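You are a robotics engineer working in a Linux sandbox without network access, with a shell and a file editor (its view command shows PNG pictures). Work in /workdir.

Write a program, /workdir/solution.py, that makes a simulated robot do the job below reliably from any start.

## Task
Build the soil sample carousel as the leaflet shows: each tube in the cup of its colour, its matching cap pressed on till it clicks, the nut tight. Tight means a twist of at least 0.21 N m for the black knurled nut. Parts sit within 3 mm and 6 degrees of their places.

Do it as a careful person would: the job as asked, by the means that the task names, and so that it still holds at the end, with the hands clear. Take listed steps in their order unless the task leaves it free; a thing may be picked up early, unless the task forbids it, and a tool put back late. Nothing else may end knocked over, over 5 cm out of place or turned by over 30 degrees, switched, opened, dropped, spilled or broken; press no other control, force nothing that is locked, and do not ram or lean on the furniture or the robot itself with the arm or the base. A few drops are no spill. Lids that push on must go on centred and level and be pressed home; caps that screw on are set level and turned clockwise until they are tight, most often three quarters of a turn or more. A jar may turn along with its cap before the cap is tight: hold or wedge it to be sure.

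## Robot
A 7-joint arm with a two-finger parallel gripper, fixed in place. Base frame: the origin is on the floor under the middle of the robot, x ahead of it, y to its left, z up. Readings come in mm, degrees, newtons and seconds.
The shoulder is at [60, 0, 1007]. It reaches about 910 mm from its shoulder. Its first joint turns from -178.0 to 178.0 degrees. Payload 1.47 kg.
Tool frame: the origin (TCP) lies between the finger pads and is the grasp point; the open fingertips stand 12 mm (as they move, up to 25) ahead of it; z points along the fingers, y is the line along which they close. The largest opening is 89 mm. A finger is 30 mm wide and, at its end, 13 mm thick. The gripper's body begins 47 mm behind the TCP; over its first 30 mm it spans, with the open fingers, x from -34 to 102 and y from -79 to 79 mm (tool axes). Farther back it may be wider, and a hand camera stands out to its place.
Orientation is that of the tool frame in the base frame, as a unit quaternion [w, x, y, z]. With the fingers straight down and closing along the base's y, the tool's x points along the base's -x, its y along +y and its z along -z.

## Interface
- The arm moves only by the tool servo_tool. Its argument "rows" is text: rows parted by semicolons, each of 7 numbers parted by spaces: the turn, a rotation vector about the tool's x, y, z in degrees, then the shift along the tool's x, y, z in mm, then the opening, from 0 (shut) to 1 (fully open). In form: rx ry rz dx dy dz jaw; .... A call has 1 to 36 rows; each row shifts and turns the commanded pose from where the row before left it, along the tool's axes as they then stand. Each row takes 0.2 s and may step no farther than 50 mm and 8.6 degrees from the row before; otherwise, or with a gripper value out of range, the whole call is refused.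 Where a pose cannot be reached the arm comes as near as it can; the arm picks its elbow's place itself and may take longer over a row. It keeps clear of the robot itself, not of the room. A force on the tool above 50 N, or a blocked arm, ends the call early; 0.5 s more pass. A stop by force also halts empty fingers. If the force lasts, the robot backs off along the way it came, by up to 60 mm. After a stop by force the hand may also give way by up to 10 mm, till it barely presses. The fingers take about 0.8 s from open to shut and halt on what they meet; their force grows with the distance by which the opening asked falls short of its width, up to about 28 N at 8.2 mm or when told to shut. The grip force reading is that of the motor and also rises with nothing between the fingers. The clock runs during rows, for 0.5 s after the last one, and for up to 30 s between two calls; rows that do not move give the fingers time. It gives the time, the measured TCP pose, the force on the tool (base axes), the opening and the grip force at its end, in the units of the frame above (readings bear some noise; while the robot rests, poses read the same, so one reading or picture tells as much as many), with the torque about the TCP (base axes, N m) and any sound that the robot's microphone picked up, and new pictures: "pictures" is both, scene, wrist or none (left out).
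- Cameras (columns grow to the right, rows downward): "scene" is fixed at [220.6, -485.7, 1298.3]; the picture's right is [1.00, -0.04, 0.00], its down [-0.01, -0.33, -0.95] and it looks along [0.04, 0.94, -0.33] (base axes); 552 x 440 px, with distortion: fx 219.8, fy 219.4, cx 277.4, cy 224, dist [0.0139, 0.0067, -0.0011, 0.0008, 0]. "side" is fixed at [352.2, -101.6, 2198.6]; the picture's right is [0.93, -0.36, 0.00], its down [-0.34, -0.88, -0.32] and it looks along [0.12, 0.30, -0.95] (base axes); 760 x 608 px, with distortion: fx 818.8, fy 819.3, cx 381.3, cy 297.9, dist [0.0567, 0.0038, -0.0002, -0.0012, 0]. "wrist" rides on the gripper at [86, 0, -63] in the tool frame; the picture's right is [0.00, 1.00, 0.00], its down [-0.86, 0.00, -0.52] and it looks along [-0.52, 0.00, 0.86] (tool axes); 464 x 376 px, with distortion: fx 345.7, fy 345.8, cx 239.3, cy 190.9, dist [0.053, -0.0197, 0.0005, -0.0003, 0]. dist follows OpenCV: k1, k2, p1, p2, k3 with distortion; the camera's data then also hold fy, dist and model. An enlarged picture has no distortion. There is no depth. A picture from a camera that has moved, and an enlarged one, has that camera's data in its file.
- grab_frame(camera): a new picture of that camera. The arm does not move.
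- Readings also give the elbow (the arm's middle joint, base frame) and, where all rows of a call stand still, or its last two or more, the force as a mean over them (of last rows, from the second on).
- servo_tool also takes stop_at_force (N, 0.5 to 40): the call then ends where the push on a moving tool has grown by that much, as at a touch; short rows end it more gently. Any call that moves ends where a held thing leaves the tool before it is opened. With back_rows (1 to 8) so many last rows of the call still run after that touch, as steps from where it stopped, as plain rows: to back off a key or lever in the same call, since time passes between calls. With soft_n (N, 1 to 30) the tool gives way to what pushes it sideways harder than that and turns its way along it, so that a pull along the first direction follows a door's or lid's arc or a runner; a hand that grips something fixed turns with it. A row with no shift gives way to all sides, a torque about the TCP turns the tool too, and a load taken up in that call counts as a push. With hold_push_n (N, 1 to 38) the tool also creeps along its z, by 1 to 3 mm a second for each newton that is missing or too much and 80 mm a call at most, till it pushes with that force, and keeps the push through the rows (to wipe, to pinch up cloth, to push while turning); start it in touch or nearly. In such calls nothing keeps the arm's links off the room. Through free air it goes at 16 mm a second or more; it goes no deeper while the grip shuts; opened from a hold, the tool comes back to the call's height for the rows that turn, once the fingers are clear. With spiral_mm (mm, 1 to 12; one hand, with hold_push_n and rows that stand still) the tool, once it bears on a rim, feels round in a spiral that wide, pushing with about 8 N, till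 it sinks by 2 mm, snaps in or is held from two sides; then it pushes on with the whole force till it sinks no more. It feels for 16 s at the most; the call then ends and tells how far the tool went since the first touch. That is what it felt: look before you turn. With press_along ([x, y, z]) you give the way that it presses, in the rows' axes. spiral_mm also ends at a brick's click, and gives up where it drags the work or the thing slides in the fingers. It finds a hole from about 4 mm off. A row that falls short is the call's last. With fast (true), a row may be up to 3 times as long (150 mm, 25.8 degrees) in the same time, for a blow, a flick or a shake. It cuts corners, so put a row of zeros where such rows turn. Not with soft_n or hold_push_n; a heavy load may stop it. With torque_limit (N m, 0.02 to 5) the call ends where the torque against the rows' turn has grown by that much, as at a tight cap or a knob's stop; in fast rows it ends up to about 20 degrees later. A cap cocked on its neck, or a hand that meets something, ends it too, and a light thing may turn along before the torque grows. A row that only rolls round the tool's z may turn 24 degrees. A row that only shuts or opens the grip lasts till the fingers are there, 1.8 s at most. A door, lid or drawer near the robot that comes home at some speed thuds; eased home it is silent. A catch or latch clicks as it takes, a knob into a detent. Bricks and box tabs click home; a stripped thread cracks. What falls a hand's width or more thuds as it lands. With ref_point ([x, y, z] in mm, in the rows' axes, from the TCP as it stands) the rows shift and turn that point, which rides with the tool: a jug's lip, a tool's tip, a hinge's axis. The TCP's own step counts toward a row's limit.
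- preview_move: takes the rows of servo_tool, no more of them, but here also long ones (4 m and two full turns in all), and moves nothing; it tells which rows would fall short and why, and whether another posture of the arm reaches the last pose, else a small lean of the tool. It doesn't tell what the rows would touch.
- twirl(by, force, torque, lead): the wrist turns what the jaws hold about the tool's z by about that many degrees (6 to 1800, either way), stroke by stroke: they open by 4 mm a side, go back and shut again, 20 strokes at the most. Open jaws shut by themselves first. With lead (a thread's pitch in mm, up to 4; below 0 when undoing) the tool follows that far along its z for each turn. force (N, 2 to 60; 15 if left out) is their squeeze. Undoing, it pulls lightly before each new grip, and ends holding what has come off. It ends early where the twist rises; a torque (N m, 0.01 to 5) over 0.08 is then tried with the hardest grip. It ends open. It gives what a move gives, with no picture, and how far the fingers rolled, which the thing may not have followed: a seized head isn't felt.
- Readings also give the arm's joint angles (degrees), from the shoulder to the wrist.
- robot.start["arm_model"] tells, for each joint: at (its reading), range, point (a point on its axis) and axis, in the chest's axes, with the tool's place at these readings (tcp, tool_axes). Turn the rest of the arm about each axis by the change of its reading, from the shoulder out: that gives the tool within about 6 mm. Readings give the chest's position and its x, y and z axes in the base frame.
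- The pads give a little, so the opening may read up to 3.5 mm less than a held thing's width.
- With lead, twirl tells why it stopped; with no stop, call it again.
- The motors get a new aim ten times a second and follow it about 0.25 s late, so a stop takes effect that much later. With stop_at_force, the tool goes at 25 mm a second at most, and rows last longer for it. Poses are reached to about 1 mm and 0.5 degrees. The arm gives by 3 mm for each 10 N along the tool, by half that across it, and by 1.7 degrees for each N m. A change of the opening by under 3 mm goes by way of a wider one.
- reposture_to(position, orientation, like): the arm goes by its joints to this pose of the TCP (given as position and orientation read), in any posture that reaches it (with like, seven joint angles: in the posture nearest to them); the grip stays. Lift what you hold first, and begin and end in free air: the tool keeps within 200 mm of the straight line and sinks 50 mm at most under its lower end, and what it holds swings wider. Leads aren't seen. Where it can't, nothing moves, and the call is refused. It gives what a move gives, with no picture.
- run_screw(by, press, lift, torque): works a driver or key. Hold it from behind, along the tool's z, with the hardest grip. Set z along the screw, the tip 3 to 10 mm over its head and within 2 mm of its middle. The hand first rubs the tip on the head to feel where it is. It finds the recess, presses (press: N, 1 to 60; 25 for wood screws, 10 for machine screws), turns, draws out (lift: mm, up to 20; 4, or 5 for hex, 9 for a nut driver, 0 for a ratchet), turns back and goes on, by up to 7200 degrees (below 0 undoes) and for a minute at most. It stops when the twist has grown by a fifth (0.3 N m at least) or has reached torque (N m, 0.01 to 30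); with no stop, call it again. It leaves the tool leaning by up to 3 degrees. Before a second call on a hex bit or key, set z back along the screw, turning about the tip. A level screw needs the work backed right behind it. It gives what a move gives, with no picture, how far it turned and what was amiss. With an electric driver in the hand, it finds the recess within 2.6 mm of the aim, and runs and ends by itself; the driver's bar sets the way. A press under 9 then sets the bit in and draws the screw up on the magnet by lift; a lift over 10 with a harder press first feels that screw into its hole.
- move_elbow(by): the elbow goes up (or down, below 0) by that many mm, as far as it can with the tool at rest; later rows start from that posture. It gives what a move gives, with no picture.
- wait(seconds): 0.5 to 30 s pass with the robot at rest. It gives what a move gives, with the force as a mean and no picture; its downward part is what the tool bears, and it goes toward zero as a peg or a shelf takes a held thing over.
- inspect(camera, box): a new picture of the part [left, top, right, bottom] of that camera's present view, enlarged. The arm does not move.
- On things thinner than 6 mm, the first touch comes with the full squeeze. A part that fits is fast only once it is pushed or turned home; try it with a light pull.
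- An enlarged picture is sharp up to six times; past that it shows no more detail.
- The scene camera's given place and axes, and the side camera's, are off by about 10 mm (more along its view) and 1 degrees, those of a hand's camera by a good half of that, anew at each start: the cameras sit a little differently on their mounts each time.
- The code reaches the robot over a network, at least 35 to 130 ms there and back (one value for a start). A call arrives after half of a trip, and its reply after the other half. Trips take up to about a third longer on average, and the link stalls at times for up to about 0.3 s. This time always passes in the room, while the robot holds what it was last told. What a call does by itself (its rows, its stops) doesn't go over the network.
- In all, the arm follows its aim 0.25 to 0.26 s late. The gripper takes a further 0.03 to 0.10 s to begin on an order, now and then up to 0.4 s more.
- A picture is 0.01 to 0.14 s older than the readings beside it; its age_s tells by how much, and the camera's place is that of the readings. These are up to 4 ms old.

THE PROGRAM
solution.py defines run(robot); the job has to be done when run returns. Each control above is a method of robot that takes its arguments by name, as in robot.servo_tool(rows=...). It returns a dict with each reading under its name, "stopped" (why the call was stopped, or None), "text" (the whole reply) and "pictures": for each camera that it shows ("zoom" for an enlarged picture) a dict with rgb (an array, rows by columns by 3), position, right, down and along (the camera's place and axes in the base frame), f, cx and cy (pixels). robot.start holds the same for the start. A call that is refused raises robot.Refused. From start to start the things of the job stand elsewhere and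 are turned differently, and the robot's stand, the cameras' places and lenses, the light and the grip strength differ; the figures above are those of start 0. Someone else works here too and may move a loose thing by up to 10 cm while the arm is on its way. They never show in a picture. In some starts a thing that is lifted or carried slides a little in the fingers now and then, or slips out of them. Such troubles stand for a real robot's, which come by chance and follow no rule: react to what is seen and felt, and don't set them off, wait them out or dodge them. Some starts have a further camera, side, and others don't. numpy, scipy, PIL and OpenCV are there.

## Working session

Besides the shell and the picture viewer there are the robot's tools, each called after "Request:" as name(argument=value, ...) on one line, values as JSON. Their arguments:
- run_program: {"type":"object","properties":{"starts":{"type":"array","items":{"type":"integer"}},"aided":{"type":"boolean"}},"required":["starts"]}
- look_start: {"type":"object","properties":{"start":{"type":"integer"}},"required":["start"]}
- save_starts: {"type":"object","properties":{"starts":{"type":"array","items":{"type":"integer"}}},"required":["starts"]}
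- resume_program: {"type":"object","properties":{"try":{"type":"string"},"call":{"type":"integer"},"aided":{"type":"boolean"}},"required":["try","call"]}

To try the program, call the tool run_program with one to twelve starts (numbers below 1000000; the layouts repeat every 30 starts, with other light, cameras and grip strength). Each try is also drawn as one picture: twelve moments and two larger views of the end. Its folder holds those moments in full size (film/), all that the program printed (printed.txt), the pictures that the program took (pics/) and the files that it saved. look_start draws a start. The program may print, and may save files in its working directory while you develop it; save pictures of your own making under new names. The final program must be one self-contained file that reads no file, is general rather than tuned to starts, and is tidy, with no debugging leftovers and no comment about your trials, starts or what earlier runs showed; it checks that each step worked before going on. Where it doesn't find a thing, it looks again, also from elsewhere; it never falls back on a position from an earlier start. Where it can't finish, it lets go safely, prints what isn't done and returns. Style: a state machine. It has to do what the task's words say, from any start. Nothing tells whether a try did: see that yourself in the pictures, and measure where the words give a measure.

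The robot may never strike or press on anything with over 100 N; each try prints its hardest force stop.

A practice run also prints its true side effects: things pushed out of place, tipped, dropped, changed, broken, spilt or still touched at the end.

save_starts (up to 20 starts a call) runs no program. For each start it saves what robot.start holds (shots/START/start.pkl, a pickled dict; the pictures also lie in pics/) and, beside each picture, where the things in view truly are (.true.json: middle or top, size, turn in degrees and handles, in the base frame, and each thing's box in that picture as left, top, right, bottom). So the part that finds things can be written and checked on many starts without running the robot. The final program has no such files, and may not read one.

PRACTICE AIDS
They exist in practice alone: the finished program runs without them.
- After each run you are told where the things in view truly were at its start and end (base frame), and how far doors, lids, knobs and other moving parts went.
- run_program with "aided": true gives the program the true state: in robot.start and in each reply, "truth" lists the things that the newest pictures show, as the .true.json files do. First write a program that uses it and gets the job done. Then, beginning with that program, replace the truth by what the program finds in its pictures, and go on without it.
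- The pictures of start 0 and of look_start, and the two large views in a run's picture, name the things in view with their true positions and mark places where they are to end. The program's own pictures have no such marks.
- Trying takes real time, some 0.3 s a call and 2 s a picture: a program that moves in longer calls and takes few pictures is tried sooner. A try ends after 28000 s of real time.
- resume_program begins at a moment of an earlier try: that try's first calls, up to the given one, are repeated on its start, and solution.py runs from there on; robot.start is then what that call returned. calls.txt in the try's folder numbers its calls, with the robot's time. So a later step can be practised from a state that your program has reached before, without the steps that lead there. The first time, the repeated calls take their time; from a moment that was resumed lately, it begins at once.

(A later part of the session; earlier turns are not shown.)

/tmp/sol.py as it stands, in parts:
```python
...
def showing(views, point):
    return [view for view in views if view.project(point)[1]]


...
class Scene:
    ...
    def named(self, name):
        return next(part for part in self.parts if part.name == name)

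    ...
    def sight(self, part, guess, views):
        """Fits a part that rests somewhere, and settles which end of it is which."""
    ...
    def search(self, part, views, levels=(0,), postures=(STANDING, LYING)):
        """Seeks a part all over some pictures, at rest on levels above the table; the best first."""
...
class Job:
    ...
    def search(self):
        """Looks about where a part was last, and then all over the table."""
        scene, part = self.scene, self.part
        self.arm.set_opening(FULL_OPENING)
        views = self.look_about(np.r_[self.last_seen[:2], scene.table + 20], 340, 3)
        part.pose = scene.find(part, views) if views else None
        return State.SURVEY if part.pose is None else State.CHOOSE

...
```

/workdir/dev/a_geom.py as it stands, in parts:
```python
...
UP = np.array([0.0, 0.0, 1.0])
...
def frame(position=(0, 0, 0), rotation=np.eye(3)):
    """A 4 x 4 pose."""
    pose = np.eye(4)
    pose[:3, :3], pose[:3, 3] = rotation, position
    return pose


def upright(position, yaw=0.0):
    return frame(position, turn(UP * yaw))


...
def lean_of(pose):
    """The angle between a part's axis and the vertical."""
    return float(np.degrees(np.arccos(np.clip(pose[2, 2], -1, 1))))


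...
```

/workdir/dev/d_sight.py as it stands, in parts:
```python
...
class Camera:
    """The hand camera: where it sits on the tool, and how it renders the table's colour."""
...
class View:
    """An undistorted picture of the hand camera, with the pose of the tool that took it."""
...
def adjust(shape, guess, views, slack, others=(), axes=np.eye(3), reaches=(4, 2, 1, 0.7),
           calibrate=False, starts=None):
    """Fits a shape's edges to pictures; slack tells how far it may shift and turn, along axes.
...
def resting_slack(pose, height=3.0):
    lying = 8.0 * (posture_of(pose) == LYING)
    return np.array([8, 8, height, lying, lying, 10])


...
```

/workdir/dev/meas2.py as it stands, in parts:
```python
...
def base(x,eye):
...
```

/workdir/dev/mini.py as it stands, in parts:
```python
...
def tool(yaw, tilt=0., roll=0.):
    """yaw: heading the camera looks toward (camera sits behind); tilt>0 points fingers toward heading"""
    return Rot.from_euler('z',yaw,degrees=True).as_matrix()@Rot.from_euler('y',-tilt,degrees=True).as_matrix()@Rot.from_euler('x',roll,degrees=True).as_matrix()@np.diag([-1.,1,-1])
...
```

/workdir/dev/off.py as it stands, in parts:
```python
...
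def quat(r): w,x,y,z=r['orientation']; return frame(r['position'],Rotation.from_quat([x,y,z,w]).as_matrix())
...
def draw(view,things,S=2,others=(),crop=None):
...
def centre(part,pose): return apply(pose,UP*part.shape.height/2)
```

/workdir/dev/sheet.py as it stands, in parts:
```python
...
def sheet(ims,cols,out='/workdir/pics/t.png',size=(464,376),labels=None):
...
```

```bash
cd /workdir && cat runs/014_start0/trace.txt | cut -c1-190
```

```text
 100 c97 v0 survey                cpu6.5 
       cal views 14 e0.88 mark 2.8
 156 c132 v32 calibrate             cpu8.1 base [501.95, 402.92, 739.55] -44.92 mount [81.79, 0.02, -51.91]
 156 c132 v40 take_stock             cpu62.9 missing ['guide plate', 'nut'] clutter 1269
 289 c228 v40 survey                cpu6.4 
 289 c228 v70 take_stock             cpu54.6 missing [] clutter 355
 289 c228 v70 choose    yellow tube cpu3.3 pick [523.0, 355.0, 822.0, 130.0, 20.0] m12.9 spot [376.0, 468.0] slant 0 h170
       sight e0.93 c0.99 n177 mark9.0 moved [0.1, -0.2, 0.8] lean 0 err [1.1, -0.6, 0.3] 0
 332 c234 v70 approach  yellow tube cpu0.2 
 342 c239 v71 grasp     yellow tube cpu0.0 op 25.6 f28
       hold ok=True e0.99 c0.89 d[-0.53, -0.04, 0.03] rot[0.0, -0.1, 0.1] err [0.5, 0.1, -0.5] tilt 0
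 358 c248 v71 set_down  yellow tube cpu0.4 
 358 c248 v72 choose    guide plate cpu2.7 pick [691.0, 336.0, 790.0, 230.0, -10.0] m13.1 spot [712.0, 156.0] slant 0 h110
       sight e0.92 c0.98 n435 mark3.2 moved [1.2, -0.8, -3.3] lean 0 err [-0.3, -0.0, -0.4] 0
 369 c254 v72 approach  guide plate cpu0.3 
 379 c259 v73 grasp     guide plate cpu0.0 op 23.8 f28
       hold ok=True e0.96 c0.96 d[0.78, -0.04, -1.05] rot[0.0, 0.1, -0.1] err [-0.2, -0.4, 0.2] tilt 0
 396 c268 v73 set_down  guide plate cpu0.3 
 396 c268 v74 choose    yellow cap  cpu2.7 pick [647.0, 454.0, 771.0, 90.0, 27.0] m12.8 spot [296.0, 476.0] slant 90 h170
       sight e0.43 c0.97 n102 mark9.0 moved [-0.4, 1.9, 0.0] lean 180 err [0.3, 0.9, -0.3] 0
 405 c274 v74 approach  yellow cap  cpu0.2  !! Trouble('the yellow cap is not where it was')
 406 c275 v75 recover   yellow cap  cpu0.0 
 406 c275 v75 choose    yellow cap  cpu0.0 
 430 c290 v75 search    yellow cap  cpu1.0 
 430 c290 v78 choose    purple cap  cpu4.1 pick [563.0, 299.0, 766.0, 110.0, 0.0] m12.6 spot [616.0, 316.0] slant 0 h100
       sight e0.66 c0.98 n68 mark9.0 moved [-0.1, 0.2, 0.0] lean 0 err [0.0, 0.5, -0.3] 0
 446 c296 v78 approach  purple cap  cpu0.2 
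 457 c301 v79 grasp     purple cap  cpu0.0 op 31.5 f28
       hold ok=True e0.98 c0.98 d[-0.17, -0.01, 0.08] rot[0.0, 0.3, 0.0] err [-0.2, 0.4, -0.4] tilt 0
 469 c309 v79 set_down  purple cap  cpu0.2 
 469 c309 v80 choose    red cap     cpu2.5 pick [551.0, 565.0, 769.0, 230.0, -10.0] m11.1 spot [296.0, 500.0] slant 0 h350
       sight e0.72 c0.98 n68 mark9.0 moved [-0.8, -0.3, 0.0] lean 0 err [0.1, -0.1, -0.3] 0
 480 c314 v80 approach  red cap     cpu0.2 
 490 c319 v81 grasp     red cap     cpu0.0 op 31.6 f28
       hold ok=True e0.97 c0.98 d[-0.93, -0.03, 0.99] rot[-0.0, 4.3, 0.2] err [1.2, 0.3, -1.4] tilt 0
 507 c328 v81 set_down  red cap     cpu0.2 
 507 c328 v82 choose    yellow cap  cpu2.1 pick [647.0, 469.0, 770.0, 250.0, -20.0] m12.5 spot [432.0, 196.0] slant 0 h310
       sight e0.45 c0.98 n67 mark9.0 moved [-0.2, -0.9, 0.0] lean 0 err [0.3, -1.0, -0.3] 0
 519 c334 v82 approach  yellow cap  cpu0.2  !! Trouble('the yellow cap is not where it was')
 520 c335 v83 recover   yellow cap  cpu0.0 
 520 c335 v83 choose    yellow cap  cpu0.0 
 546 c350 v83 search    yellow cap  cpu0.9 
 546 c350 v86 choose    yellow cap  cpu2.6 pick [647.0, 469.0, 770.0, 250.0, -20.0] m12.5 spot [432.0, 196.0] slant 0 h310
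       sight e0.57 c0.98 n67 mark9.0 moved [-0.5, -0.4, 0.0] lean 0 err [0.0, -0.9, -0.3] 0
 557 c356 v86 approach  yellow cap  cpu0.2 
 567 c361 v87 grasp     yellow cap  cpu0.0 op 31.5 f28
       hold ok=True e1.00 c0.92 d[-1.11, -0.07, 1.46] rot[-0.2, 4.6, 0.4] err [1.3, -1.1, -2.1] tilt 0
 582 c370 v87 set_down  yellow cap  cpu0.3 
 582 c370 v88 choose    collar      cpu1.6 pick [499.0, 245.0, 767.0, 100.0, 0.0] m12.0 
       sight e0.92 c0.97 n75 mark9.0 moved [-0.4, 0.3, 0.0] lean 0 err [-0.8, -0.3, 0.1] 0
 594 c376 v88 approach  collar      cpu0.1 
 604 c381 v89 grasp     collar      cpu0.0 op 27.6 f28
 610 c384 v89 carry     collar      cpu0.1 
       hold ok=True e0.96 c0.97 d[0.55, -0.06, -1.27] rot[-0.0, -2.0, -0.3] err [0.5, -0.4, 1.2] tilt 0
 612 c387 v89 align     collar      cpu0.2 
       PRESS at left 49.9 7 ['spiral_mm'] went [-0.8, -1.2, -53.4]: stopped in row 3: it sank and bears again, or is held from two sides; 
 629 c389 v90 insert    collar      cpu0.0 left -3.5 heard 
 632 c391 v90 release   collar      cpu0.0 
       fitted collar e0.97 c0.96 n63 off [0.0, 0.1, 1.5]
 634 c394 v90 check     collar      cpu0.1 off [0.0, 0.1, 1.5] yaw 0.0 lean 0.0
 634 c394 v91 choose    cup plate   cpu1.9 pick [386.0, 595.0, 792.0, 120.0, 0.0] m12.7 
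       sight e0.94 c0.99 n533 mark9.0 moved [-0.4, 0.9, 0.0] lean 0 err [-0.2, 0.4, -0.4] 0
 643 c400 v91 approach  cup plate   cpu0.2 
 653 c405 v92 grasp     cup plate   cpu0.0 op 23.5 f28
 659 c408 v92 carry     cup plate   cpu0.0 
       hold ok=True e0.97 c0.99 d[-0.04, -0.11, -0.81] rot[0.0, 0.2, -0.1] err [-0.4, -0.1, 0.6] tilt 0
 661 c411 v92 align     cup plate   cpu0.2 
 667 c412 v93 insert    cup plate   cpu0.0 left -0.7 heard 
 669 c414 v93 release   cup plate   cpu0.0 
       fitted cup plate e0.92 c0.99 n524 off [0.4, 0.6, 1.1]
 672 c417 v93 check     cup plate   cpu0.1 off [0.4, 0.6, 1.1] yaw 0.8 lean 0.0
 672 c417 v94 choose    guide plate cpu0.1 pick [712.0, 157.0, 787.0, 80.0, 0.0] m13.3 
       sight e0.96 c0.98 n428 mark3.4 moved [0.0, 0.2, 0.0] lean 0 err [0.3, 0.3, -0.4] 0
 682 c423 v94 approach  guide plate cpu0.3 
 693 c428 v95 grasp     guide plate cpu0.0 op 23.5 f28
 702 c431 v95 carry     guide plate cpu0.1 
       hold ok=True e0.97 c0.94 d[0.75, -0.1, -1.22] rot[-0.0, 0.1, -0.1] err [-0.3, 0.2, 0.7] tilt 0
 705 c434 v95 align     guide plate cpu0.2 
 710 c435 v96 insert    guide plate cpu0.0 left 1.6 heard 
 712 c437 v96 release   guide plate cpu0.0 
       fitted guide plate e0.96 c0.94 n407 off [0.3, 0.3, 1.8]
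 715 c440 v96 check     guide plate cpu0.2 off [0.3, 0.3, 1.8] yaw -0.3 lean 0.0
 715 c440 v97 choose    yellow tube cpu0.2 pick [377.0, 468.0, 817.0, 120.0, 0.0] m12.9 
       sight e0.88 c0.98 n177 mark9.0 moved [-0.1, 0.1, 0.0] lean 0 err [-0.5, 0.6, 0.1] 0
 726 c446 v97 approach  yellow tube cpu0.2 
 736 c451 v98 grasp     yellow tube cpu0.0 op 25.1 f28
 741 c454 v98 carry     yellow tube cpu0.2 
       hold ok=True e0.96 c0.98 d[0.28, 0.01, -0.08] rot[0.0, 0.1, 0.0] err [0.5, -0.4, -0.4] tilt 0
       fitted guide plate e0.96 c0.97 n195 off [0.7, -0.4, 1.7]
 743 c457 v98 align     yellow tube cpu0.2 
 747 c458 v99 insert    yellow tube cpu0.0 left 0.2 heard 
 749 c460 v99 release   yellow tube cpu0.0 
       fitted yellow tube e0.94 c0.88 n137 off [0.4, -0.0, -1.0]
 752 c463 v99 check     yellow tube cpu0.2 off [0.4, -0.0, -1.0] yaw 0.0 lean 0.8
 752 c463 v100 choose    green tube  cpu0.1 pick [249.0, 646.0, 817.0, 20.0, 0.0] m12.7 
       sight e0.89 c0.98 n177 mark9.0 moved [-0.2, -0.1, 0.0] lean 0 err [0.3, 0.3, 0.1] 0
 765 c469 v100 approach  green tube  cpu0.2 
 776 c474 v101 grasp     green tube  cpu0.0 op 25.5 f28
 782 c477 v101 carry     green tube  cpu0.2 
       hold ok=True e0.97 c0.98 d[-0.37, -0.0, -0.06] rot[0.0, 0.0, 0.0] err [0.3, -0.2, 0.0] tilt 0
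       fitted guide plate e0.93 c0.86 n272 off [-0.2, 0.5, 2.1]
 784 c480 v101 align     green tube  cpu0.3 
 788 c481 v102 insert    green tube  cpu0.0 left 0.1 heard 
 790 c483 v102 release   green tube  cpu0.0 
       fitted green tube e0.91 c0.78 n127 off [0.3, 0.6, -0.8]
 793 c486 v102 check     green tube  cpu0.2 off [0.3, 0.6, -0.8] yaw -0.0 lean 1.3
 793 c486 v103 choose    blue tube   cpu0.1 pick [213.0, 610.0, 817.0, 0.0, 0.0] m13.5 
       sight e0.92 c0.97 n173 mark9.0 moved [-0.5, 0.1, 0.0] lean 0 err [-0.3, -0.2, 0.1] 0
 801 c492 v103 approach  blue tube   cpu0.2 
 811 c497 v104 grasp     blue tube   cpu0.0 op 25.6 f28
 817 c500 v104 carry     blue tube   cpu0.2 
       hold ok=True e0.95 c0.89 d[-0.43, -0.01, -0.14] rot[0.0, 0.1, 0.0] err [0.5, -0.6, -0.4] tilt 0
       fitted guide plate e0.98 c0.89 n213 off [-0.3, 0.5, 1.9]
 820 c503 v104 align     blue tube   cpu0.3 
 823 c504 v105 insert    blue tube   cpu0.0 left 0.2 heard 
 826 c506 v105 release   blue tube   cpu0.0 
       fitted blue tube e0.88 c0.80 n135 off [1.1, 0.7, -0.3]
 828 c509 v105 check     blue tube   cpu0.2 off [1.1, 0.7, -0.3] yaw 0.0 lean 1.2
 828 c509 v106 choose    purple tube cpu0.2 pick [385.0, 344.0, 817.0, 230.0, 0.0] m12.3 
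       sight e0.91 c0.98 n173 mark9.0 moved [0.1, 0.4, 0.0] lean 0 err [-0.4, 0.1, 0.1] 0
 836 c515 v106 approach  purple tube cpu0.2 
 846 c520 v107 grasp     purple tube cpu0.0 op 25.6 f28
 851 c523 v107 carry     purple tube cpu0.2 
       hold ok=True e0.97 c0.84 d[-0.31, 0.05, -0.06] rot[0.0, 0.1, -0.1] err [-0.1, -0.1, -0.1] tilt 0
       fitted guide plate e0.94 c0.91 n221 off [0.3, 0.4, 2.0]
 854 c526 v107 align     purple tube cpu0.3 
 858 c527 v108 insert    purple tube cpu0.0 left 0.3 heard 
 860 c529 v108 release   purple tube cpu0.0 
       fitted purple tube e0.81 c0.58 n125 off [1.6, 1.2, -0.3]
 863 c532 v108 check     purple tube cpu0.2 off [1.6, 1.2, -0.3] yaw -0.0 lean 1.0
 863 c532 v109 choose    red tube    cpu0.2 pick [402.0, 271.0, 817.0, 90.0, 0.0] m12.0 
       sight e0.93 c0.98 n177 mark9.0 moved [0.1, 0.1, 0.0] lean 0 err [-0.5, 0.0, 0.1] 0
 872 c538 v109 approach  red tube    cpu0.2 
 882 c543 v110 grasp     red tube    cpu0.0 op 25.6 f28
 889 c546 v110 carry     red tube    cpu0.2 
       hold ok=True e0.95 c0.89 d[-0.28, 0.03, -0.01] rot[0.0, 0.0, -0.1] err [0.0, -0.3, 0.1] tilt 0
       fitted guide plate e0.95 c0.91 n188 off [0.4, 0.3, 2.0]
 891 c549 v110 align     red tube    cpu0.3 
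 895 c550 v111 insert    red tube    cpu0.0 left 0.3 heard 
 898 c552 v111 release   red tube    cpu0.0 
       fitted red tube e0.90 c0.82 n126 off [0.5, 1.0, -0.8]
 900 c555 v111 check     red tube    cpu0.2 off [0.5, 1.0, -0.8] yaw -0.0 lean 1.5
 900 c555 v112 choose    yellow cap  cpu0.1 pick [432.0, 196.0, 766.0, 70.0, 0.0] m11.5 
       sight e0.66 c0.98 n68 mark9.0 moved [-0.8, 1.5, 0.0] lean 0 err [0.4, 0.9, -0.3] 0
 909 c561 v112 approach  yellow cap  cpu0.2 
 919 c566 v113 grasp     yellow cap  cpu0.0 op 31.6 f28
 923 c568 v113 carry     yellow cap  cpu0.1 
       hold ok=True e0.96 c0.98 d[0.23, -0.01, 0.05] rot[-0.0, 0.1, -0.0] err [0.1, -0.3, -0.4] tilt 0
       fitted yellow tube e0.96 c0.98 n134 off [-0.5, -0.3, -0.9]
 926 c571 v113 align     yellow cap  cpu0.2 
 929 c573 v114 insert    yellow cap  cpu0.0 left -0.1 heard snap
 931 c575 v114 release   yellow cap  cpu0.0 
       fitted yellow cap e0.94 c0.94 n68 off [0.7, 1.0, -0.2]
 934 c578 v114 check     yellow cap  cpu0.1 off [0.7, 1.0, -0.2] yaw 0.0 lean 1.5
 934 c578 v115 choose    green cap   cpu0.0 pick [708.0, 33.0, 766.0, 70.0, 0.0] m13.3 
       sight e0.70 c0.98 n67 mark9.0 moved [0.2, 0.0, 0.0] lean 0 err [-0.2, -0.2, -0.3] 0
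 942 c584 v115 approach  green cap   cpu0.2 
 952 c589 v116 grasp     green cap   cpu0.0 op 31.6 f28
 960 c592 v116 carry     green cap   cpu0.1 
       hold ok=True e1.00 c0.92 d[1.14, -0.07, -1.45] rot[0.0, 3.5, -0.7] err [1.1, 1.0, 1.1] tilt 0
       fitted green tube e0.81 c0.81 n135 off [-0.3, 0.6, -0.7]
 963 c595 v116 align     green cap   cpu0.2 
       PRESS at left 9.2 12 ['spiral_mm'] went [0.8, 0.3, -8.3]: stopped in row 3: it sank and bears again, or is held from two sides; 
 969 c598 v117 insert    green cap   cpu0.0 left 0.8 heard snap
 971 c600 v117 release   green cap   cpu0.0 
       fitted green cap e0.94 c0.90 n68 off [-1.0, 0.0, -0.7]
 973 c603 v117 check     green cap   cpu0.1 off [-1.0, 0.0, -0.7] yaw 0.0 lean 2.8
 973 c603 v118 choose    blue cap    cpu0.1 pick [614.0, 235.0, 766.0, 80.0, 0.0] m12.8 
       sight e0.69 c0.98 n68 mark9.0 moved [0.5, 0.3, 0.0] lean 0 err [-0.3, -0.0, -0.3] 0
 983 c609 v118 approach  blue cap    cpu0.2 
 994 c614 v119 grasp     blue cap    cpu0.0 op 31.5 f28
 999 c617 v119 carry     blue cap    cpu0.1 
       hold ok=True e1.00 c0.98 d[0.21, -0.02, 0.11] rot[0.0, 0.2, -0.0] err [0.3, 0.5, -0.1] tilt 0
       fitted blue tube e0.85 c0.92 n126 off [0.4, 0.2, -0.1]
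1001 c620 v119 align     blue cap    cpu0.2 
1005 c622 v120 insert    blue cap    cpu0.0 left 0.1 heard snap
1007 c624 v120 release   blue cap    cpu0.0 
       fitted blue cap e0.88 c0.95 n68 off [0.3, 0.8, -1.4]
1010 c627 v120 check     blue cap    cpu0.2 off [0.3, 0.8, -1.4] yaw 0.0 lean 2.3
1010 c627 v121 choose    purple cap  cpu0.4 pick [616.0, 317.0, 766.0, 130.0, 0.0] m13.2 
       sight e0.53 c0.98 n68 mark9.0 moved [0.1, -0.3, 0.0] lean 0 err [0.2, -0.3, -0.3] 0
1018 c633 v121 approach  purple cap  cpu0.2 
1028 c638 v122 grasp     purple cap  cpu0.0 op 31.5 f28
1038 c641 v122 carry     purple cap  cpu0.1 
       hold ok=True e0.96 c0.92 d[0.68, -0.04, -1.18] rot[-0.0, 3.6, -0.6] err [-0.9, -0.2, 0.5] tilt 0
       fitted purple tube e0.94 c0.81 n135 off [0.7, 0.5, -0.6]
1041 c644 v122 align     purple cap  cpu0.2 
       PRESS at left 9.1 12 ['spiral_mm'] went [0.9, 2.1, -7.9]: stopped in row 3: it sank and bears again, or is held from two sides; 
1046 c647 v123 insert    purple cap  cpu0.0 left 1.3 heard snap
1048 c649 v123 release   purple cap  cpu0.0 
       fitted purple cap e0.90 c0.92 n68 off [2.0, 1.1, 0.0]
1051 c652 v123 check     purple cap  cpu0.1 off [2.0, 1.1, 0.0] yaw -0.0 lean 1.7
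1051 c652 v124 choose    red cap     cpu0.1 pick [297.0, 500.0, 766.0, 0.0, 0.0] m12.3 
       sight e0.69 c0.98 n68 mark9.0 moved [-1.2, 0.5, 0.0] lean 0 err [0.5, -0.0, -0.3] 0
1058 c658 v124 approach  red cap     cpu0.1 
1068 c663 v125 grasp     red cap     cpu0.0 op 30.7 f28
1077 c666 v125 carry     red cap     cpu0.2 
       hold ok=True e0.98 c0.92 d[0.16, -0.05, -0.61] rot[-0.0, 2.8, 0.0] err [-0.2, 0.3, 0.4] tilt 0
       fitted red tube e0.91 c0.68 n124 off [-0.0, 1.3, -0.7]
1079 c669 v125 align     red cap     cpu0.1 
       PRESS at left 8.4 12 ['spiral_mm'] went [0.9, 1.0, -7.6]: stopped in row 3: it sank and bears again, or is held from two sides; 
1085 c672 v126 insert    red cap     cpu0.0 left 0.7 heard snap
1087 c674 v126 release   red cap     cpu0.0 
       fitted red cap e0.78 c0.98 n68 off [-1.7, 1.9, -1.2]
1089 c677 v126 check     red cap     cpu0.1 off [-1.7, 1.9, -1.2] yaw -0.0 lean 1.8
1089 c677 v127 choose    star        cpu0.4 pick [851.0, 239.0, 776.0, 210.0, -34.0] m11.4 spot [632.0, 236.0] slant 0 h280
       sight e0.99 c0.99 n189 mark2.8 moved [1.1, -0.4, 0.0] lean 0 err [2.0, -3.1, -0.4] 0
1097 c683 v127 approach  star        cpu0.1 
1108 c688 v128 grasp     star        cpu0.0 op 23.8 f27
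       hold ok=True e0.94 c0.97 d[0.29, -0.02, 0.05] rot[0.0, 0.1, -0.0] err [4.2, 1.3, -0.6] tilt 0
1123 c696 v128 set_down  star        cpu0.2 
1123 c696 v129 choose    star        cpu0.1 pick [632.0, 237.0, 772.0, 90.0, 0.0] m13.0 
       sight e0.98 c0.99 n189 mark2.9 moved [0.3, -0.3, 0.0] lean 0 err [4.2, 0.9, -0.4] -0
1134 c702 v129 approach  star        cpu0.2 
1145 c707 v130 grasp     star        cpu0.0 op 23.7 f28
1149 c710 v130 carry     star        cpu0.0 
       hold ok=True e0.97 c0.97 d[-0.49, -0.01, -0.36] rot[0.0, 0.1, 0.3] err [3.1, 2.9, 0.3] tilt 0
1151 c713 v130 align     star        cpu0.2 
1155 c714 v131 insert    star        cpu0.0 left 1.1 heard 
1157 c716 v131 release   star        cpu0.0 
       fitted star e0.96 c0.98 n184 off [0.7, 0.1, 1.4]
1159 c719 v131 check     star        cpu0.1 off [0.7, 0.1, 1.4] yaw -0.3 lean 0.0
1159 c719 v132 choose    nut         cpu0.0 pick [555.0, 139.0, 769.0, 70.0, 0.0] m12.1 
       sight e0.98 c0.97 n83 mark9.0 moved [0.5, -0.3, 0.0] lean 0 err [0.1, -0.1, -0.4] 0
1167 c725 v132 approach  nut         cpu0.2 
1177 c730 v133 grasp     nut         cpu0.0 op 32.1 f28
1182 c733 v133 carry     nut         cpu0.0 
       hold ok=True e0.97 c0.97 d[-0.01, 0.0, 0.05] rot[0.0, -0.0, -0.0] err [0.3, -0.3, -0.1] tilt 0
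1184 c736 v133 align     nut         cpu0.1 
1186 c737 v134 insert    nut         cpu0.0 left 0.4 heard 
       twirl 950.0 [502.0, 402.7, 942.3] [0.03, 0.0, 0.0]
       twirl 900.0 [502.1, 403.4, 939.1] [0.01, 0.01, -0.01]
       STOP twirl the twist at the wrist rose to the torque asked for [501.9, 403.6, 938.8]
       twirl 311.0 [501.9, 403.6, 938.8] [-0.01, -0.02, 0.01]
1348 c743 v134 tighten   nut         cpu0.1 left -5.3 heard 
1350 c745 v134 release   nut         cpu0.0 
       fitted nut e1.00 c0.80 n83 off [-0.0, 0.1, 0.1]
1353 c748 v134 check     nut         cpu0.2 off [-0.0, 0.1, 0.1] yaw 0.0 lean 0.0
1353 c748 v135 choose    nut         cpu0.0 
1354 c749 v135 finish    nut         cpu0.0 
real 1182 cpu 182
```

View /workdir/runs/014_start0/film.png

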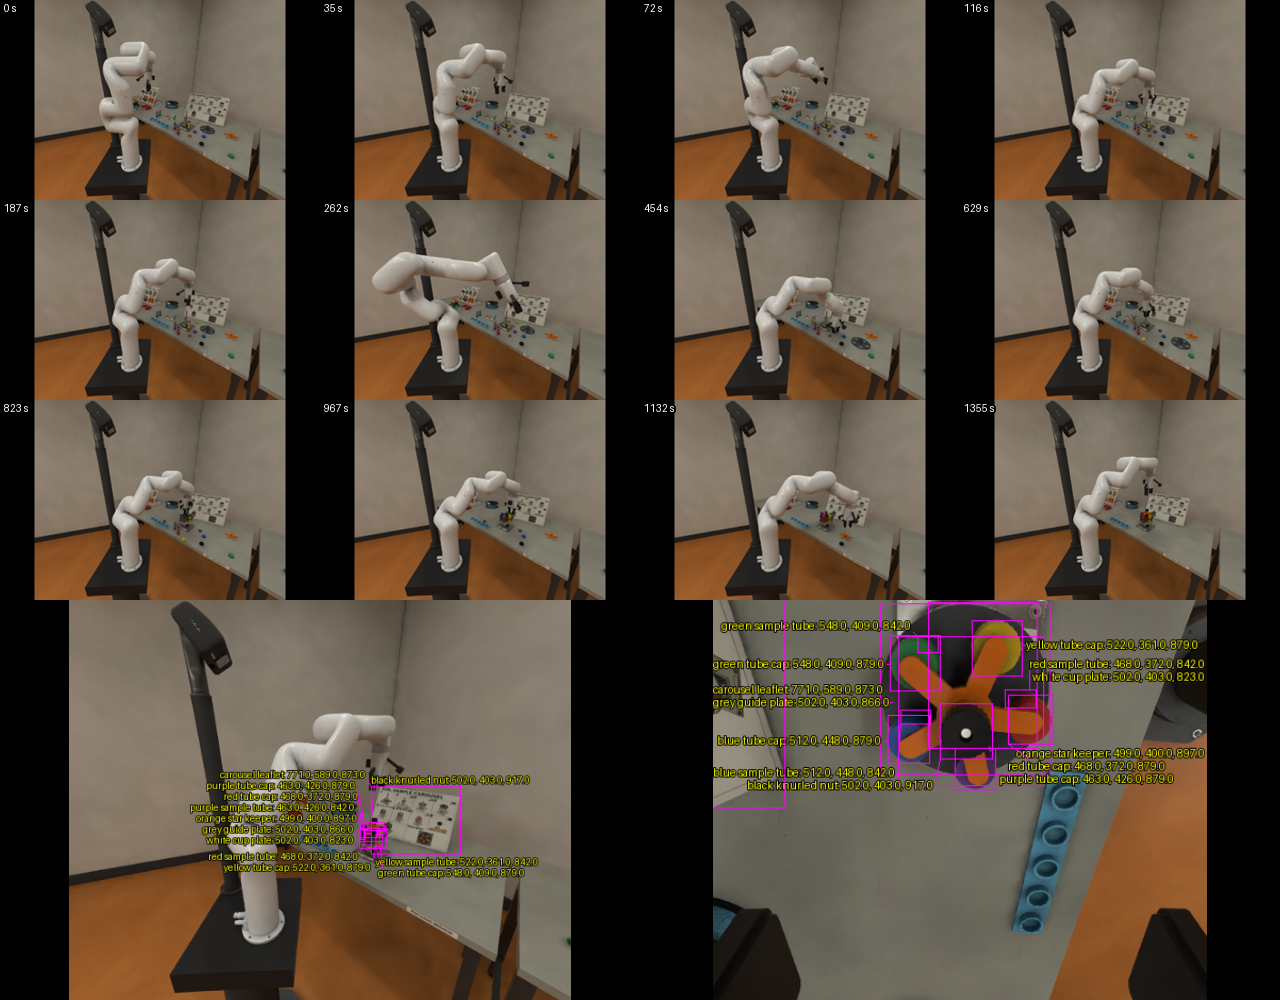

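```bash
cd /workdir/dev && cat off.py sheet.py tfind.py; ls -la ../runs/014_start0 | head -20; ls ../runs/014_start0/pics | wc -l; du -sh ../runs; df -h /workdir | tail -1
```

```text
import pickle,sys,time,glob,json; sys.path.insert(0,'/workdir/dev')
from sheet import sheet
import types
_m=types.ModuleType('sol'); sys.modules['sol']=_m
_src=''.join(open(f).read() for f in sorted(glob.glob('/workdir/dev/[a-z]_*.py'))); open('/tmp/sol.py','w').write(_src)
exec(compile(_src,'/tmp/sol.py','exec'),_m.__dict__); globals().update({k:v for k,v in _m.__dict__.items() if not k.startswith('__')})
def quat(r): w,x,y,z=r['orientation']; return frame(r['position'],Rotation.from_quat([x,y,z,w]).as_matrix())
def survey(n):
    D=pickle.load(open(glob.glob('/workdir/runs/01[23]_start%d/log.pkl'%n)[0],'rb')); cam=Camera(D['start']['wrist'],quat(D['start']))
    return cam,[View(l['pic'],cam,l['tool'],l['op']) for l in D['log']]
STARTS=[0,1,2,3,6,8,9,11,12,13,15,16,18]
def short(n):
    return {'brass collar':'collar','white cup plate':'cup plate','grey guide plate':'guide plate','orange star keeper':'star','black knurled nut':'nut'}.get(n,n.replace(' sample tube',' tube').replace(' tube cap',' cap'))
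def truth(n):
    T={}
    for f in glob.glob('/workdir/shots/%d/pics/*.true.json'%n):
        j=json.load(open(f)); j=j if isinstance(j,list) else j.get('things',j)
        for t in j: T[short(t['name'])]=t
    return T
def draw(view,things,S=2,others=(),crop=None):
    im=cv2.resize(view.rgb,None,fx=S,fy=S,interpolation=cv2.INTER_CUBIC); P=[]
    for shape,pose in things:
        m=match_edges(shape,pose,view,others,1.0); pts=outline(shape.edges[m[0]],pose,view.eye)[0]; _,_,g,nz=misfit(shape,pose,view,m); ok=m[1].copy(); ok[ok]=abs(g)<.3+1.5*nz
        uv=(view.project(pts)[0]+.5)*S-.5; P.append(uv)
        for u,o in zip(uv,ok): cv2.circle(im,(int(round(u[0])),int(round(u[1]))),1,(0,255,255) if o else (255,0,255),-1)
    if crop and len(P[0]):
        c=(P[0].min(0)+P[0].max(0))/2; h=np.ptp(P[0],axis=0).max()*.5*crop+6; a=(c-h).clip(0).astype(int); b=(c+h).astype(int); im=im[a[1]:b[1],a[0]:b[0]]
    return im
def calibrated(n):
    cam,V=survey(n); sc=Scene(np.array([60,0,1007.])); cam.mount,cam.ground,sc.base.pose=pickle.load(open('/tmp/cal%d.pkl'%n,'rb')); return cam,V,sc
def centre(part,pose): return apply(pose,UP*part.shape.height/2)
import pickle,numpy as np,cv2,sys
def sheet(ims,cols,out='/workdir/pics/t.png',size=(464,376),labels=None):
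    o=[]
    for i,im in enumerate(ims):
        s=min(size[0]/im.shape[1],size[1]/im.shape[0]); im=cv2.resize(im,None,fx=s,fy=s,interpolation=cv2.INTER_AREA if s<1 else cv2.INTER_CUBIC)
        c=np.zeros((size[1],size[0],3),np.uint8); im=im[:size[1],:size[0]]; c[:im.shape[0],:im.shape[1]]=im
        if labels: cv2.putText(c,str(labels[i]),(3,13),0,.45,(255,255,0),1)
        o.append(c)
    while len(o)%cols: o.append(np.zeros_like(o[0]))
    cv2.imwrite(out,np.vstack([np.hstack(o[i:i+cols]) for i in range(0,len(o),cols)])[...,::-1])
from off import *
import multiprocessing as mp
def one(n):
    cam,V,sc=calibrated(n); T=truth(n); out=[]; t0=time.time(); ims=[]; TT=[]
    for part in sorted(sc.parts,key=lambda p:('tube' in p.name,-p.shape.radius)):
        t1=time.time(); S=sc.search(part,V,postures=(0,90) if 'tube' in part.name else (0,)); TT.append(round(time.time()-t1,1)); t=T.get(part.name)
        if not S: out.append('%s NONE'%part.name); continue
        s=S[0]; c=centre(part,s.pose); err=norm(c-t['centre']) if t else -1
        rival=next((r for r in S[1:] if norm(centre(part,r.pose)-c)>15),None)
        part.pose=s.pose; bad=err>9 or not s.good or (t and abs(lean_of(s.pose)-t['tilt'])>10 and part.name!='collar')
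        if bad or s.merit<1.45 or (rival and rival.merit>s.merit-.4):
            out.append('%s%s err%.1f lean%.0f e%.2f c%.2f riv%s'%('BAD ' if bad else '',part.name,err,lean_of(s.pose),s.edges,s.colour,rival and '(%.2f %.2f)'%(rival.edges,rival.colour)))
            v=min(showing(V,c),key=lambda v:norm(v.project(c)[0]-v.centre)); ims.append(('%d %s'%(n,part.name),draw(v,[(part.shape,s.pose)],5,crop=1.6)))
    pickle.dump([p.pose for p in sc.parts],open('/tmp/parts%d.pkl'%n,'wb'))
    print(n,'%.0fs'%(time.time()-t0),TT if len(sys.argv)>1 else '',' | '.join(out),flush=True); return ims
if __name__=='__main__':
    with mp.Pool(2) as p: R=sum(p.map(one,[int(a) for a in sys.argv[1:]] or STARTS,1),[])
    R=[r for r in R if r[1].size][:32]
    if R: sheet([r[1] for r in R],8,size=(200,200),labels=[r[0] for r in R])
total 29100
drwxr-xr-x  4 agent agent     4096 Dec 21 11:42 .
drwxr-xr-x 25 agent agent     4096 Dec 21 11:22 ..
-rw-r--r--  1 agent agent    16004 Jan  1  1970 calls.txt
drwxr-xr-x  2 agent agent     4096 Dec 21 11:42 film
-rw-r--r--  1 agent agent  1083165 Jan  1  1970 film.png
-rw-r--r--  1 agent agent 28216558 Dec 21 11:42 log.pkl
-rw-r--r--  1 agent agent   332889 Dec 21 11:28 map.pkl
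drwxr-xr-x  2 agent agent    12288 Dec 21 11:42 pics
-rw-r--r--  1 agent agent      113 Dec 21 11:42 printed.txt
-rw-r--r--  1 agent agent    88284 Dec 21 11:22 solution.py
-rw-r--r--  1 agent agent    16466 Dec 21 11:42 trace.txt
276
529M	../runs
/dev/vda        252G  2.0G   80G   3% /
```

```bash
cd /workdir/dev && cat >> off.py <<'EOF'
class Run:
    """a logged try: R.view(i), R.scene(i), R.L[i]"""
    def __init__(s,name):
        s.dir=glob.glob('/workdir/runs/%s*'%name)[0] if not name.startswith('/') else name
        if '_start' in name and not name.startswith('/'): s.dir='/workdir/runs/'+name
        s.D=pickle.load(open(s.dir+'/log.pkl','rb')); s.L=s.D['log']; s.cam=Camera(s.D['wrist'],quat(s.D['start'])); s.given=s.cam.mount
        s.cam.mount,s.cam.ground=s.D['end']['mount'],s.D['end']['ground']; s.V={}
    def view(s,i):
        if i not in s.V:
            l=s.L[i]; s.V[i]=View(dict(l['pic'],rgb=cv2.imdecode(l['png'],1)),s.cam,l['tool'],l['op']); s.V[i].n=i
        return s.V[i]
    def scene(s,i):
        l=s.L[i] if i is not None else s.D['end']; sc=Scene(np.array([60,0,1007.])); sc.base.pose=l['base'] if l['base'] is not None else s.D['end']['base']
        for p,(pose,f) in zip(sc.parts,l['parts']): p.pose,p.fitted=pose,f
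        return sc
    def where(s,state=None,part=None):
        return [i for i,l in enumerate(s.L) if (state is None or l['state']==state) and (part is None or (l['part'] and part in l['part']))]
    def truth0(s):
        T={}
        for i in s.where('survey')[::-1]: T.update(s.L[i]['truth'])
        return T
def rr(x,n=1): return np.round(np.asarray(x,float),n).tolist()
EOF
cat > t1.py <<'EOF'
from off import *
R=Run('014_start0'); ims=[];lab=[]
for i in R.where('approach','cap')[:6]:
    sc=R.scene(i); p=sc.named(R.L[i]['part']); v=R.view(i); g=p.pose if lean_of(p.pose)<90 else p.pose@frame(UP*14.3,np.diag([1.,-1,-1]))
    pose=adjust(p.shape,g,[v],resting_slack(g,0))
    ims+= [draw(v,[(p.shape,pose)],8,crop=1.5)]; lab+=[i]
for i in R.where('align','cap')[:3]:
    sc=R.scene(i); p=sc.named(R.L[i]['part']); v=R.view(i)
    ims+= [draw(v,[(p.shape,v.tool@R.L[i]['hold'])],4,crop=1.5)]; lab+=[i]
sheet(ims,3,size=(420,420),labels=lab)
EOF
python3 t1.py
```

```text
(no output)
```

View /workdir/pics/t.png

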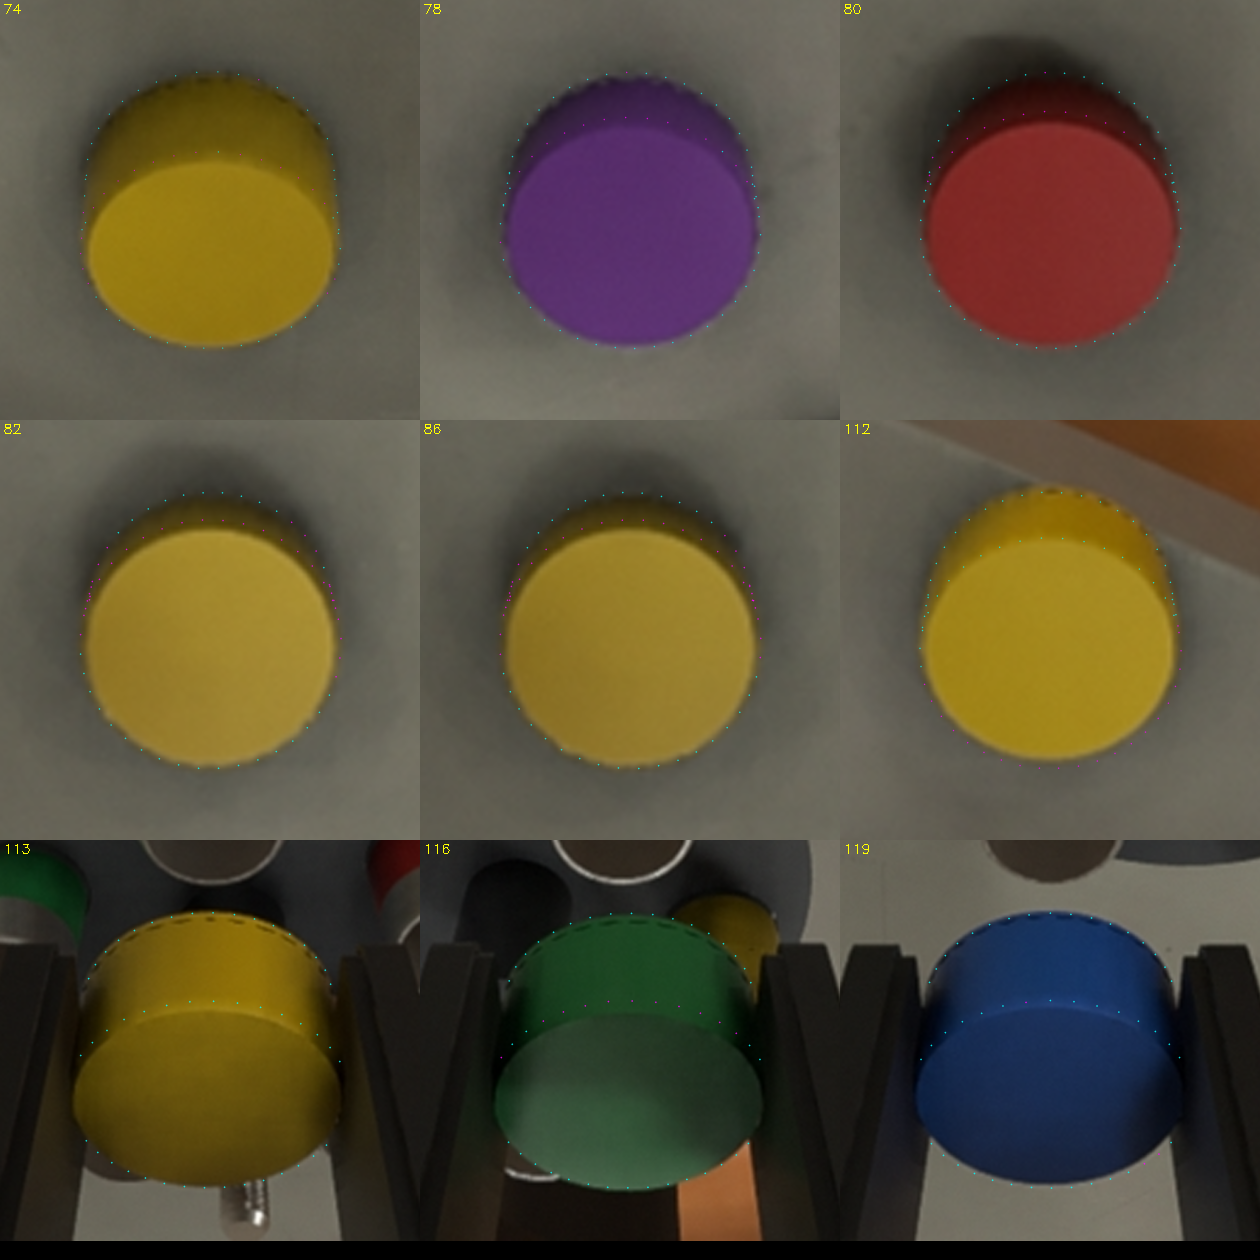

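```bash
cd /workdir/dev && cat > t2.py <<'EOF'
from off import *
R=Run('014_start0'); V=[R.view(i) for i in range(32)]; T=R.truth0()
sheet([v.rgb for v in V[::2]],4,size=(348,282),labels=list(range(0,32,2)))
sc=R.scene(40)
for p in sc.parts: p.pose=None
for name in ('cup plate','guide plate','star','nut'):
    p=sc.named(name); t=time.time(); S=sc.search(p,V,postures=(0,))
    print(name,T[name]['centre'],'%.1fs'%(time.time()-t),[(rr(centre(p,s.pose),0),round(s.edges,2),round(s.colour,2),s.count) for s in S])
    g=upright(np.array(T[name]['centre'])-UP*p.shape.height/2,T[name]['yaw']); s=sc.sight(p,g,V); print('   at truth',rr(centre(p,s.pose)),s.edges,s.colour,[v.n for v in showing(V,g[:3,3])])
    if S and S[0].good: p.pose=S[0].pose
print(R.cam.ground)
EOF
export OMP_NUM_THREADS=1 OPENBLAS_NUM_THREADS=1; python3 t2.py
```

```text
cup plate [386.0, 595.0, 762.0] 6.2s [([386.0, 595.0, 762.0], np.float64(0.68), np.float64(0.99), 5075), ([388.0, 624.0, 762.0], np.float64(0.4), np.float64(0.25), 4711), ([417.0, 602.0, 762.0], np.float64(0.36), np.float64(0.23), 4607)]
   at truth [385.8, 595.4, 761.6] 0.7772092107852785 0.989997697689585 [8, 9, 10, 11, 12, 13, 20, 21, 22, 23]
guide plate [694.0, 337.0, 761.0] 4.4s [([695.0, 338.0, 761.0], np.float64(0.84), np.float64(0.98), 2849), ([702.0, 365.0, 761.0], np.float64(0.33), np.float64(0.48), 2865), ([702.0, 300.0, 761.0], np.float64(0.28), np.float64(0.35), 3553)]
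   at truth [694.5, 337.7, 760.6] 0.8409807355516637 0.9837779002554434 [4, 5, 6, 7, 8, 9, 22, 23, 24, 25, 26]
star [853.0, 243.0, 750.0] 2.1s [([855.0, 239.0, 750.0], np.float64(0.87), np.float64(0.98), 1087), ([828.0, 243.0, 750.0], np.float64(0.28), np.float64(0.49), 1224), ([842.0, 226.0, 750.0], np.float64(0.26), np.float64(0.36), 1151)]
   at truth [854.9, 239.3, 749.6] 0.874885004599816 0.9819491553276051 [4, 5, 6, 24, 25, 26, 27]
nut [555.0, 139.0, 750.0] 2.2s [([555.0, 139.0, 750.0], np.float64(0.85), np.float64(0.97), 724), ([693.0, 339.0, 759.0], np.float64(0.46), np.float64(0.43), 540), ([551.0, 125.0, 750.0], np.float64(0.28), np.float64(0.43), 724)]
   at truth [555.3, 139.0, 749.6] 0.8347107438016529 0.9370727954361713 [0, 1, 2, 3, 4, 5, 6, 7, 8, 9]
[106.63066202 104.11969112  92.12837838]
```

View /workdir/pics/t.png

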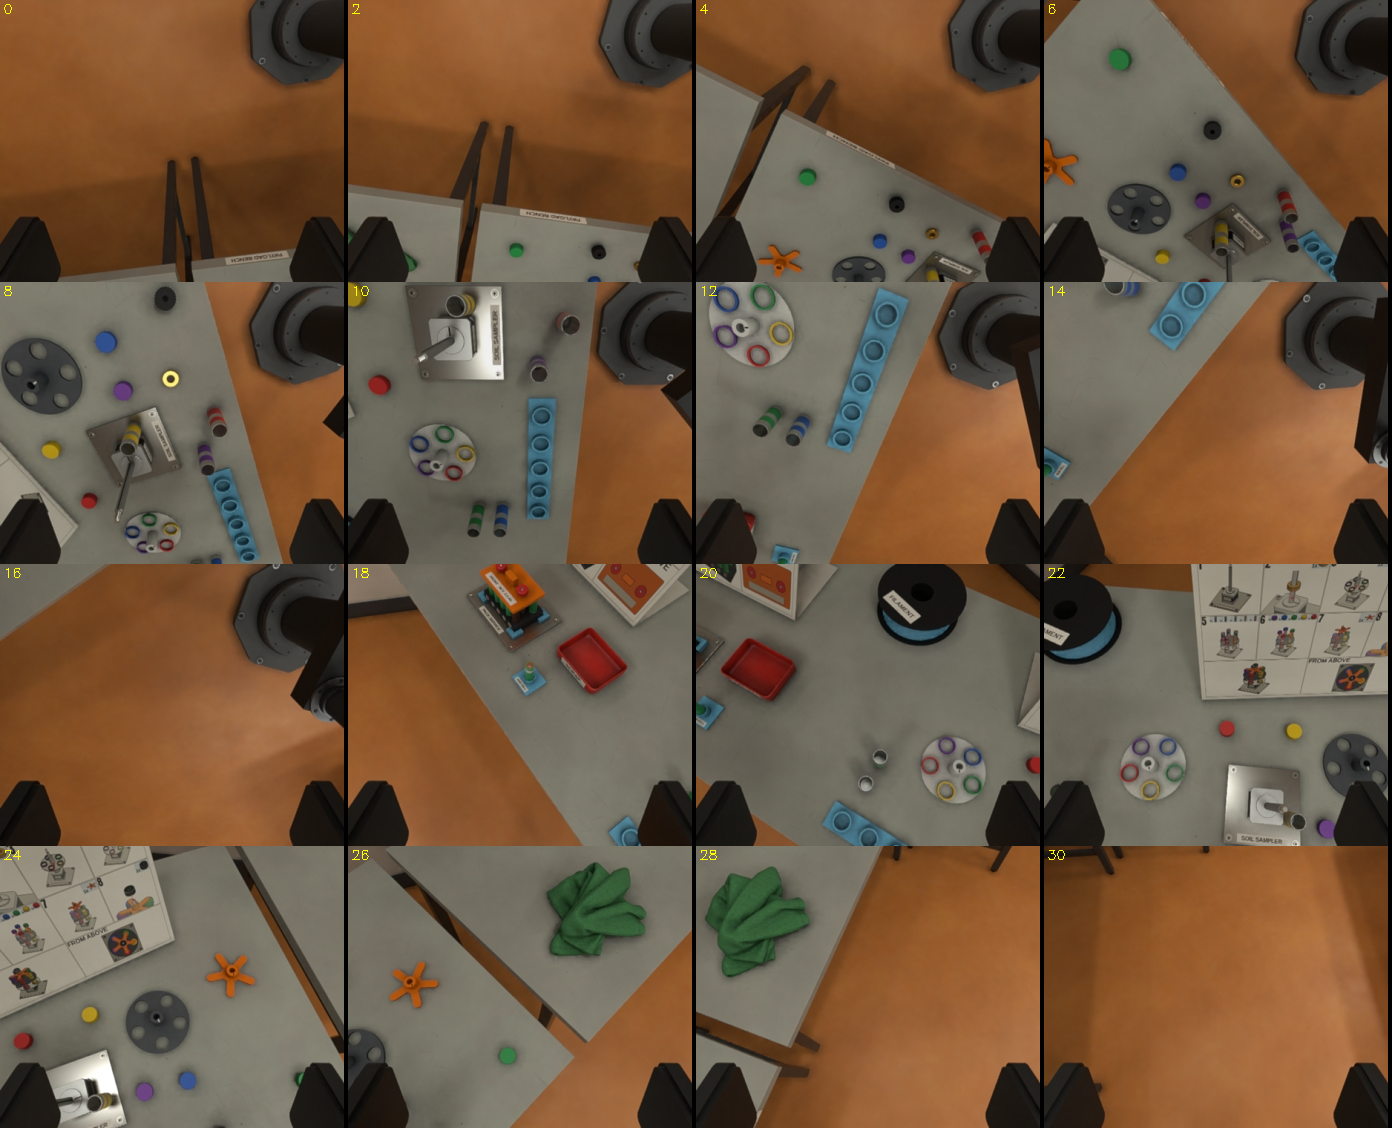

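```bash
cd /workdir/runs && for d in 013_*; do echo $d $(stat -c '%y' $d/solution.py | cut -c12-19) $(stat -c '%y' $d/log.pkl | cut -c12-19); done; nproc; ps aux --sort=-%cpu | head -5 | cut -c1-200
```

```text
013_start1 10:44:49 10:46:11
013_start12 10:43:51 10:45:27
013_start13 10:44:50 10:46:11
013_start15 10:44:20 10:45:53
013_start16 10:43:51 10:45:25
013_start18 10:44:13 10:45:45
013_start2 10:43:48 10:45:20
013_start3 10:44:43 10:46:09
013_start6 10:43:52 10:45:27
013_start8 10:44:20 10:45:48
013_start9 10:44:20 10:45:51
2
USER       PID %CPU %MEM    VSZ   RSS TTY      STAT START   TIME COMMAND
agent     2992 33.3  0.1   7112  4224 ?        R    11:45   0:00 ps aux --sort=-%cpu
root         1  0.3  0.3  67300 13016 ?        S<Ll 09:39   0:28 /process_api --firecracker-init --addr 0.0.0.0:2024 --max-ws-buffer-size 32768 --block-local-connections --log-vsock-port 5002 --contro
root      2580  0.3  0.0      0     0 ?        I    11:20   0:04 [kdamond.0]
```

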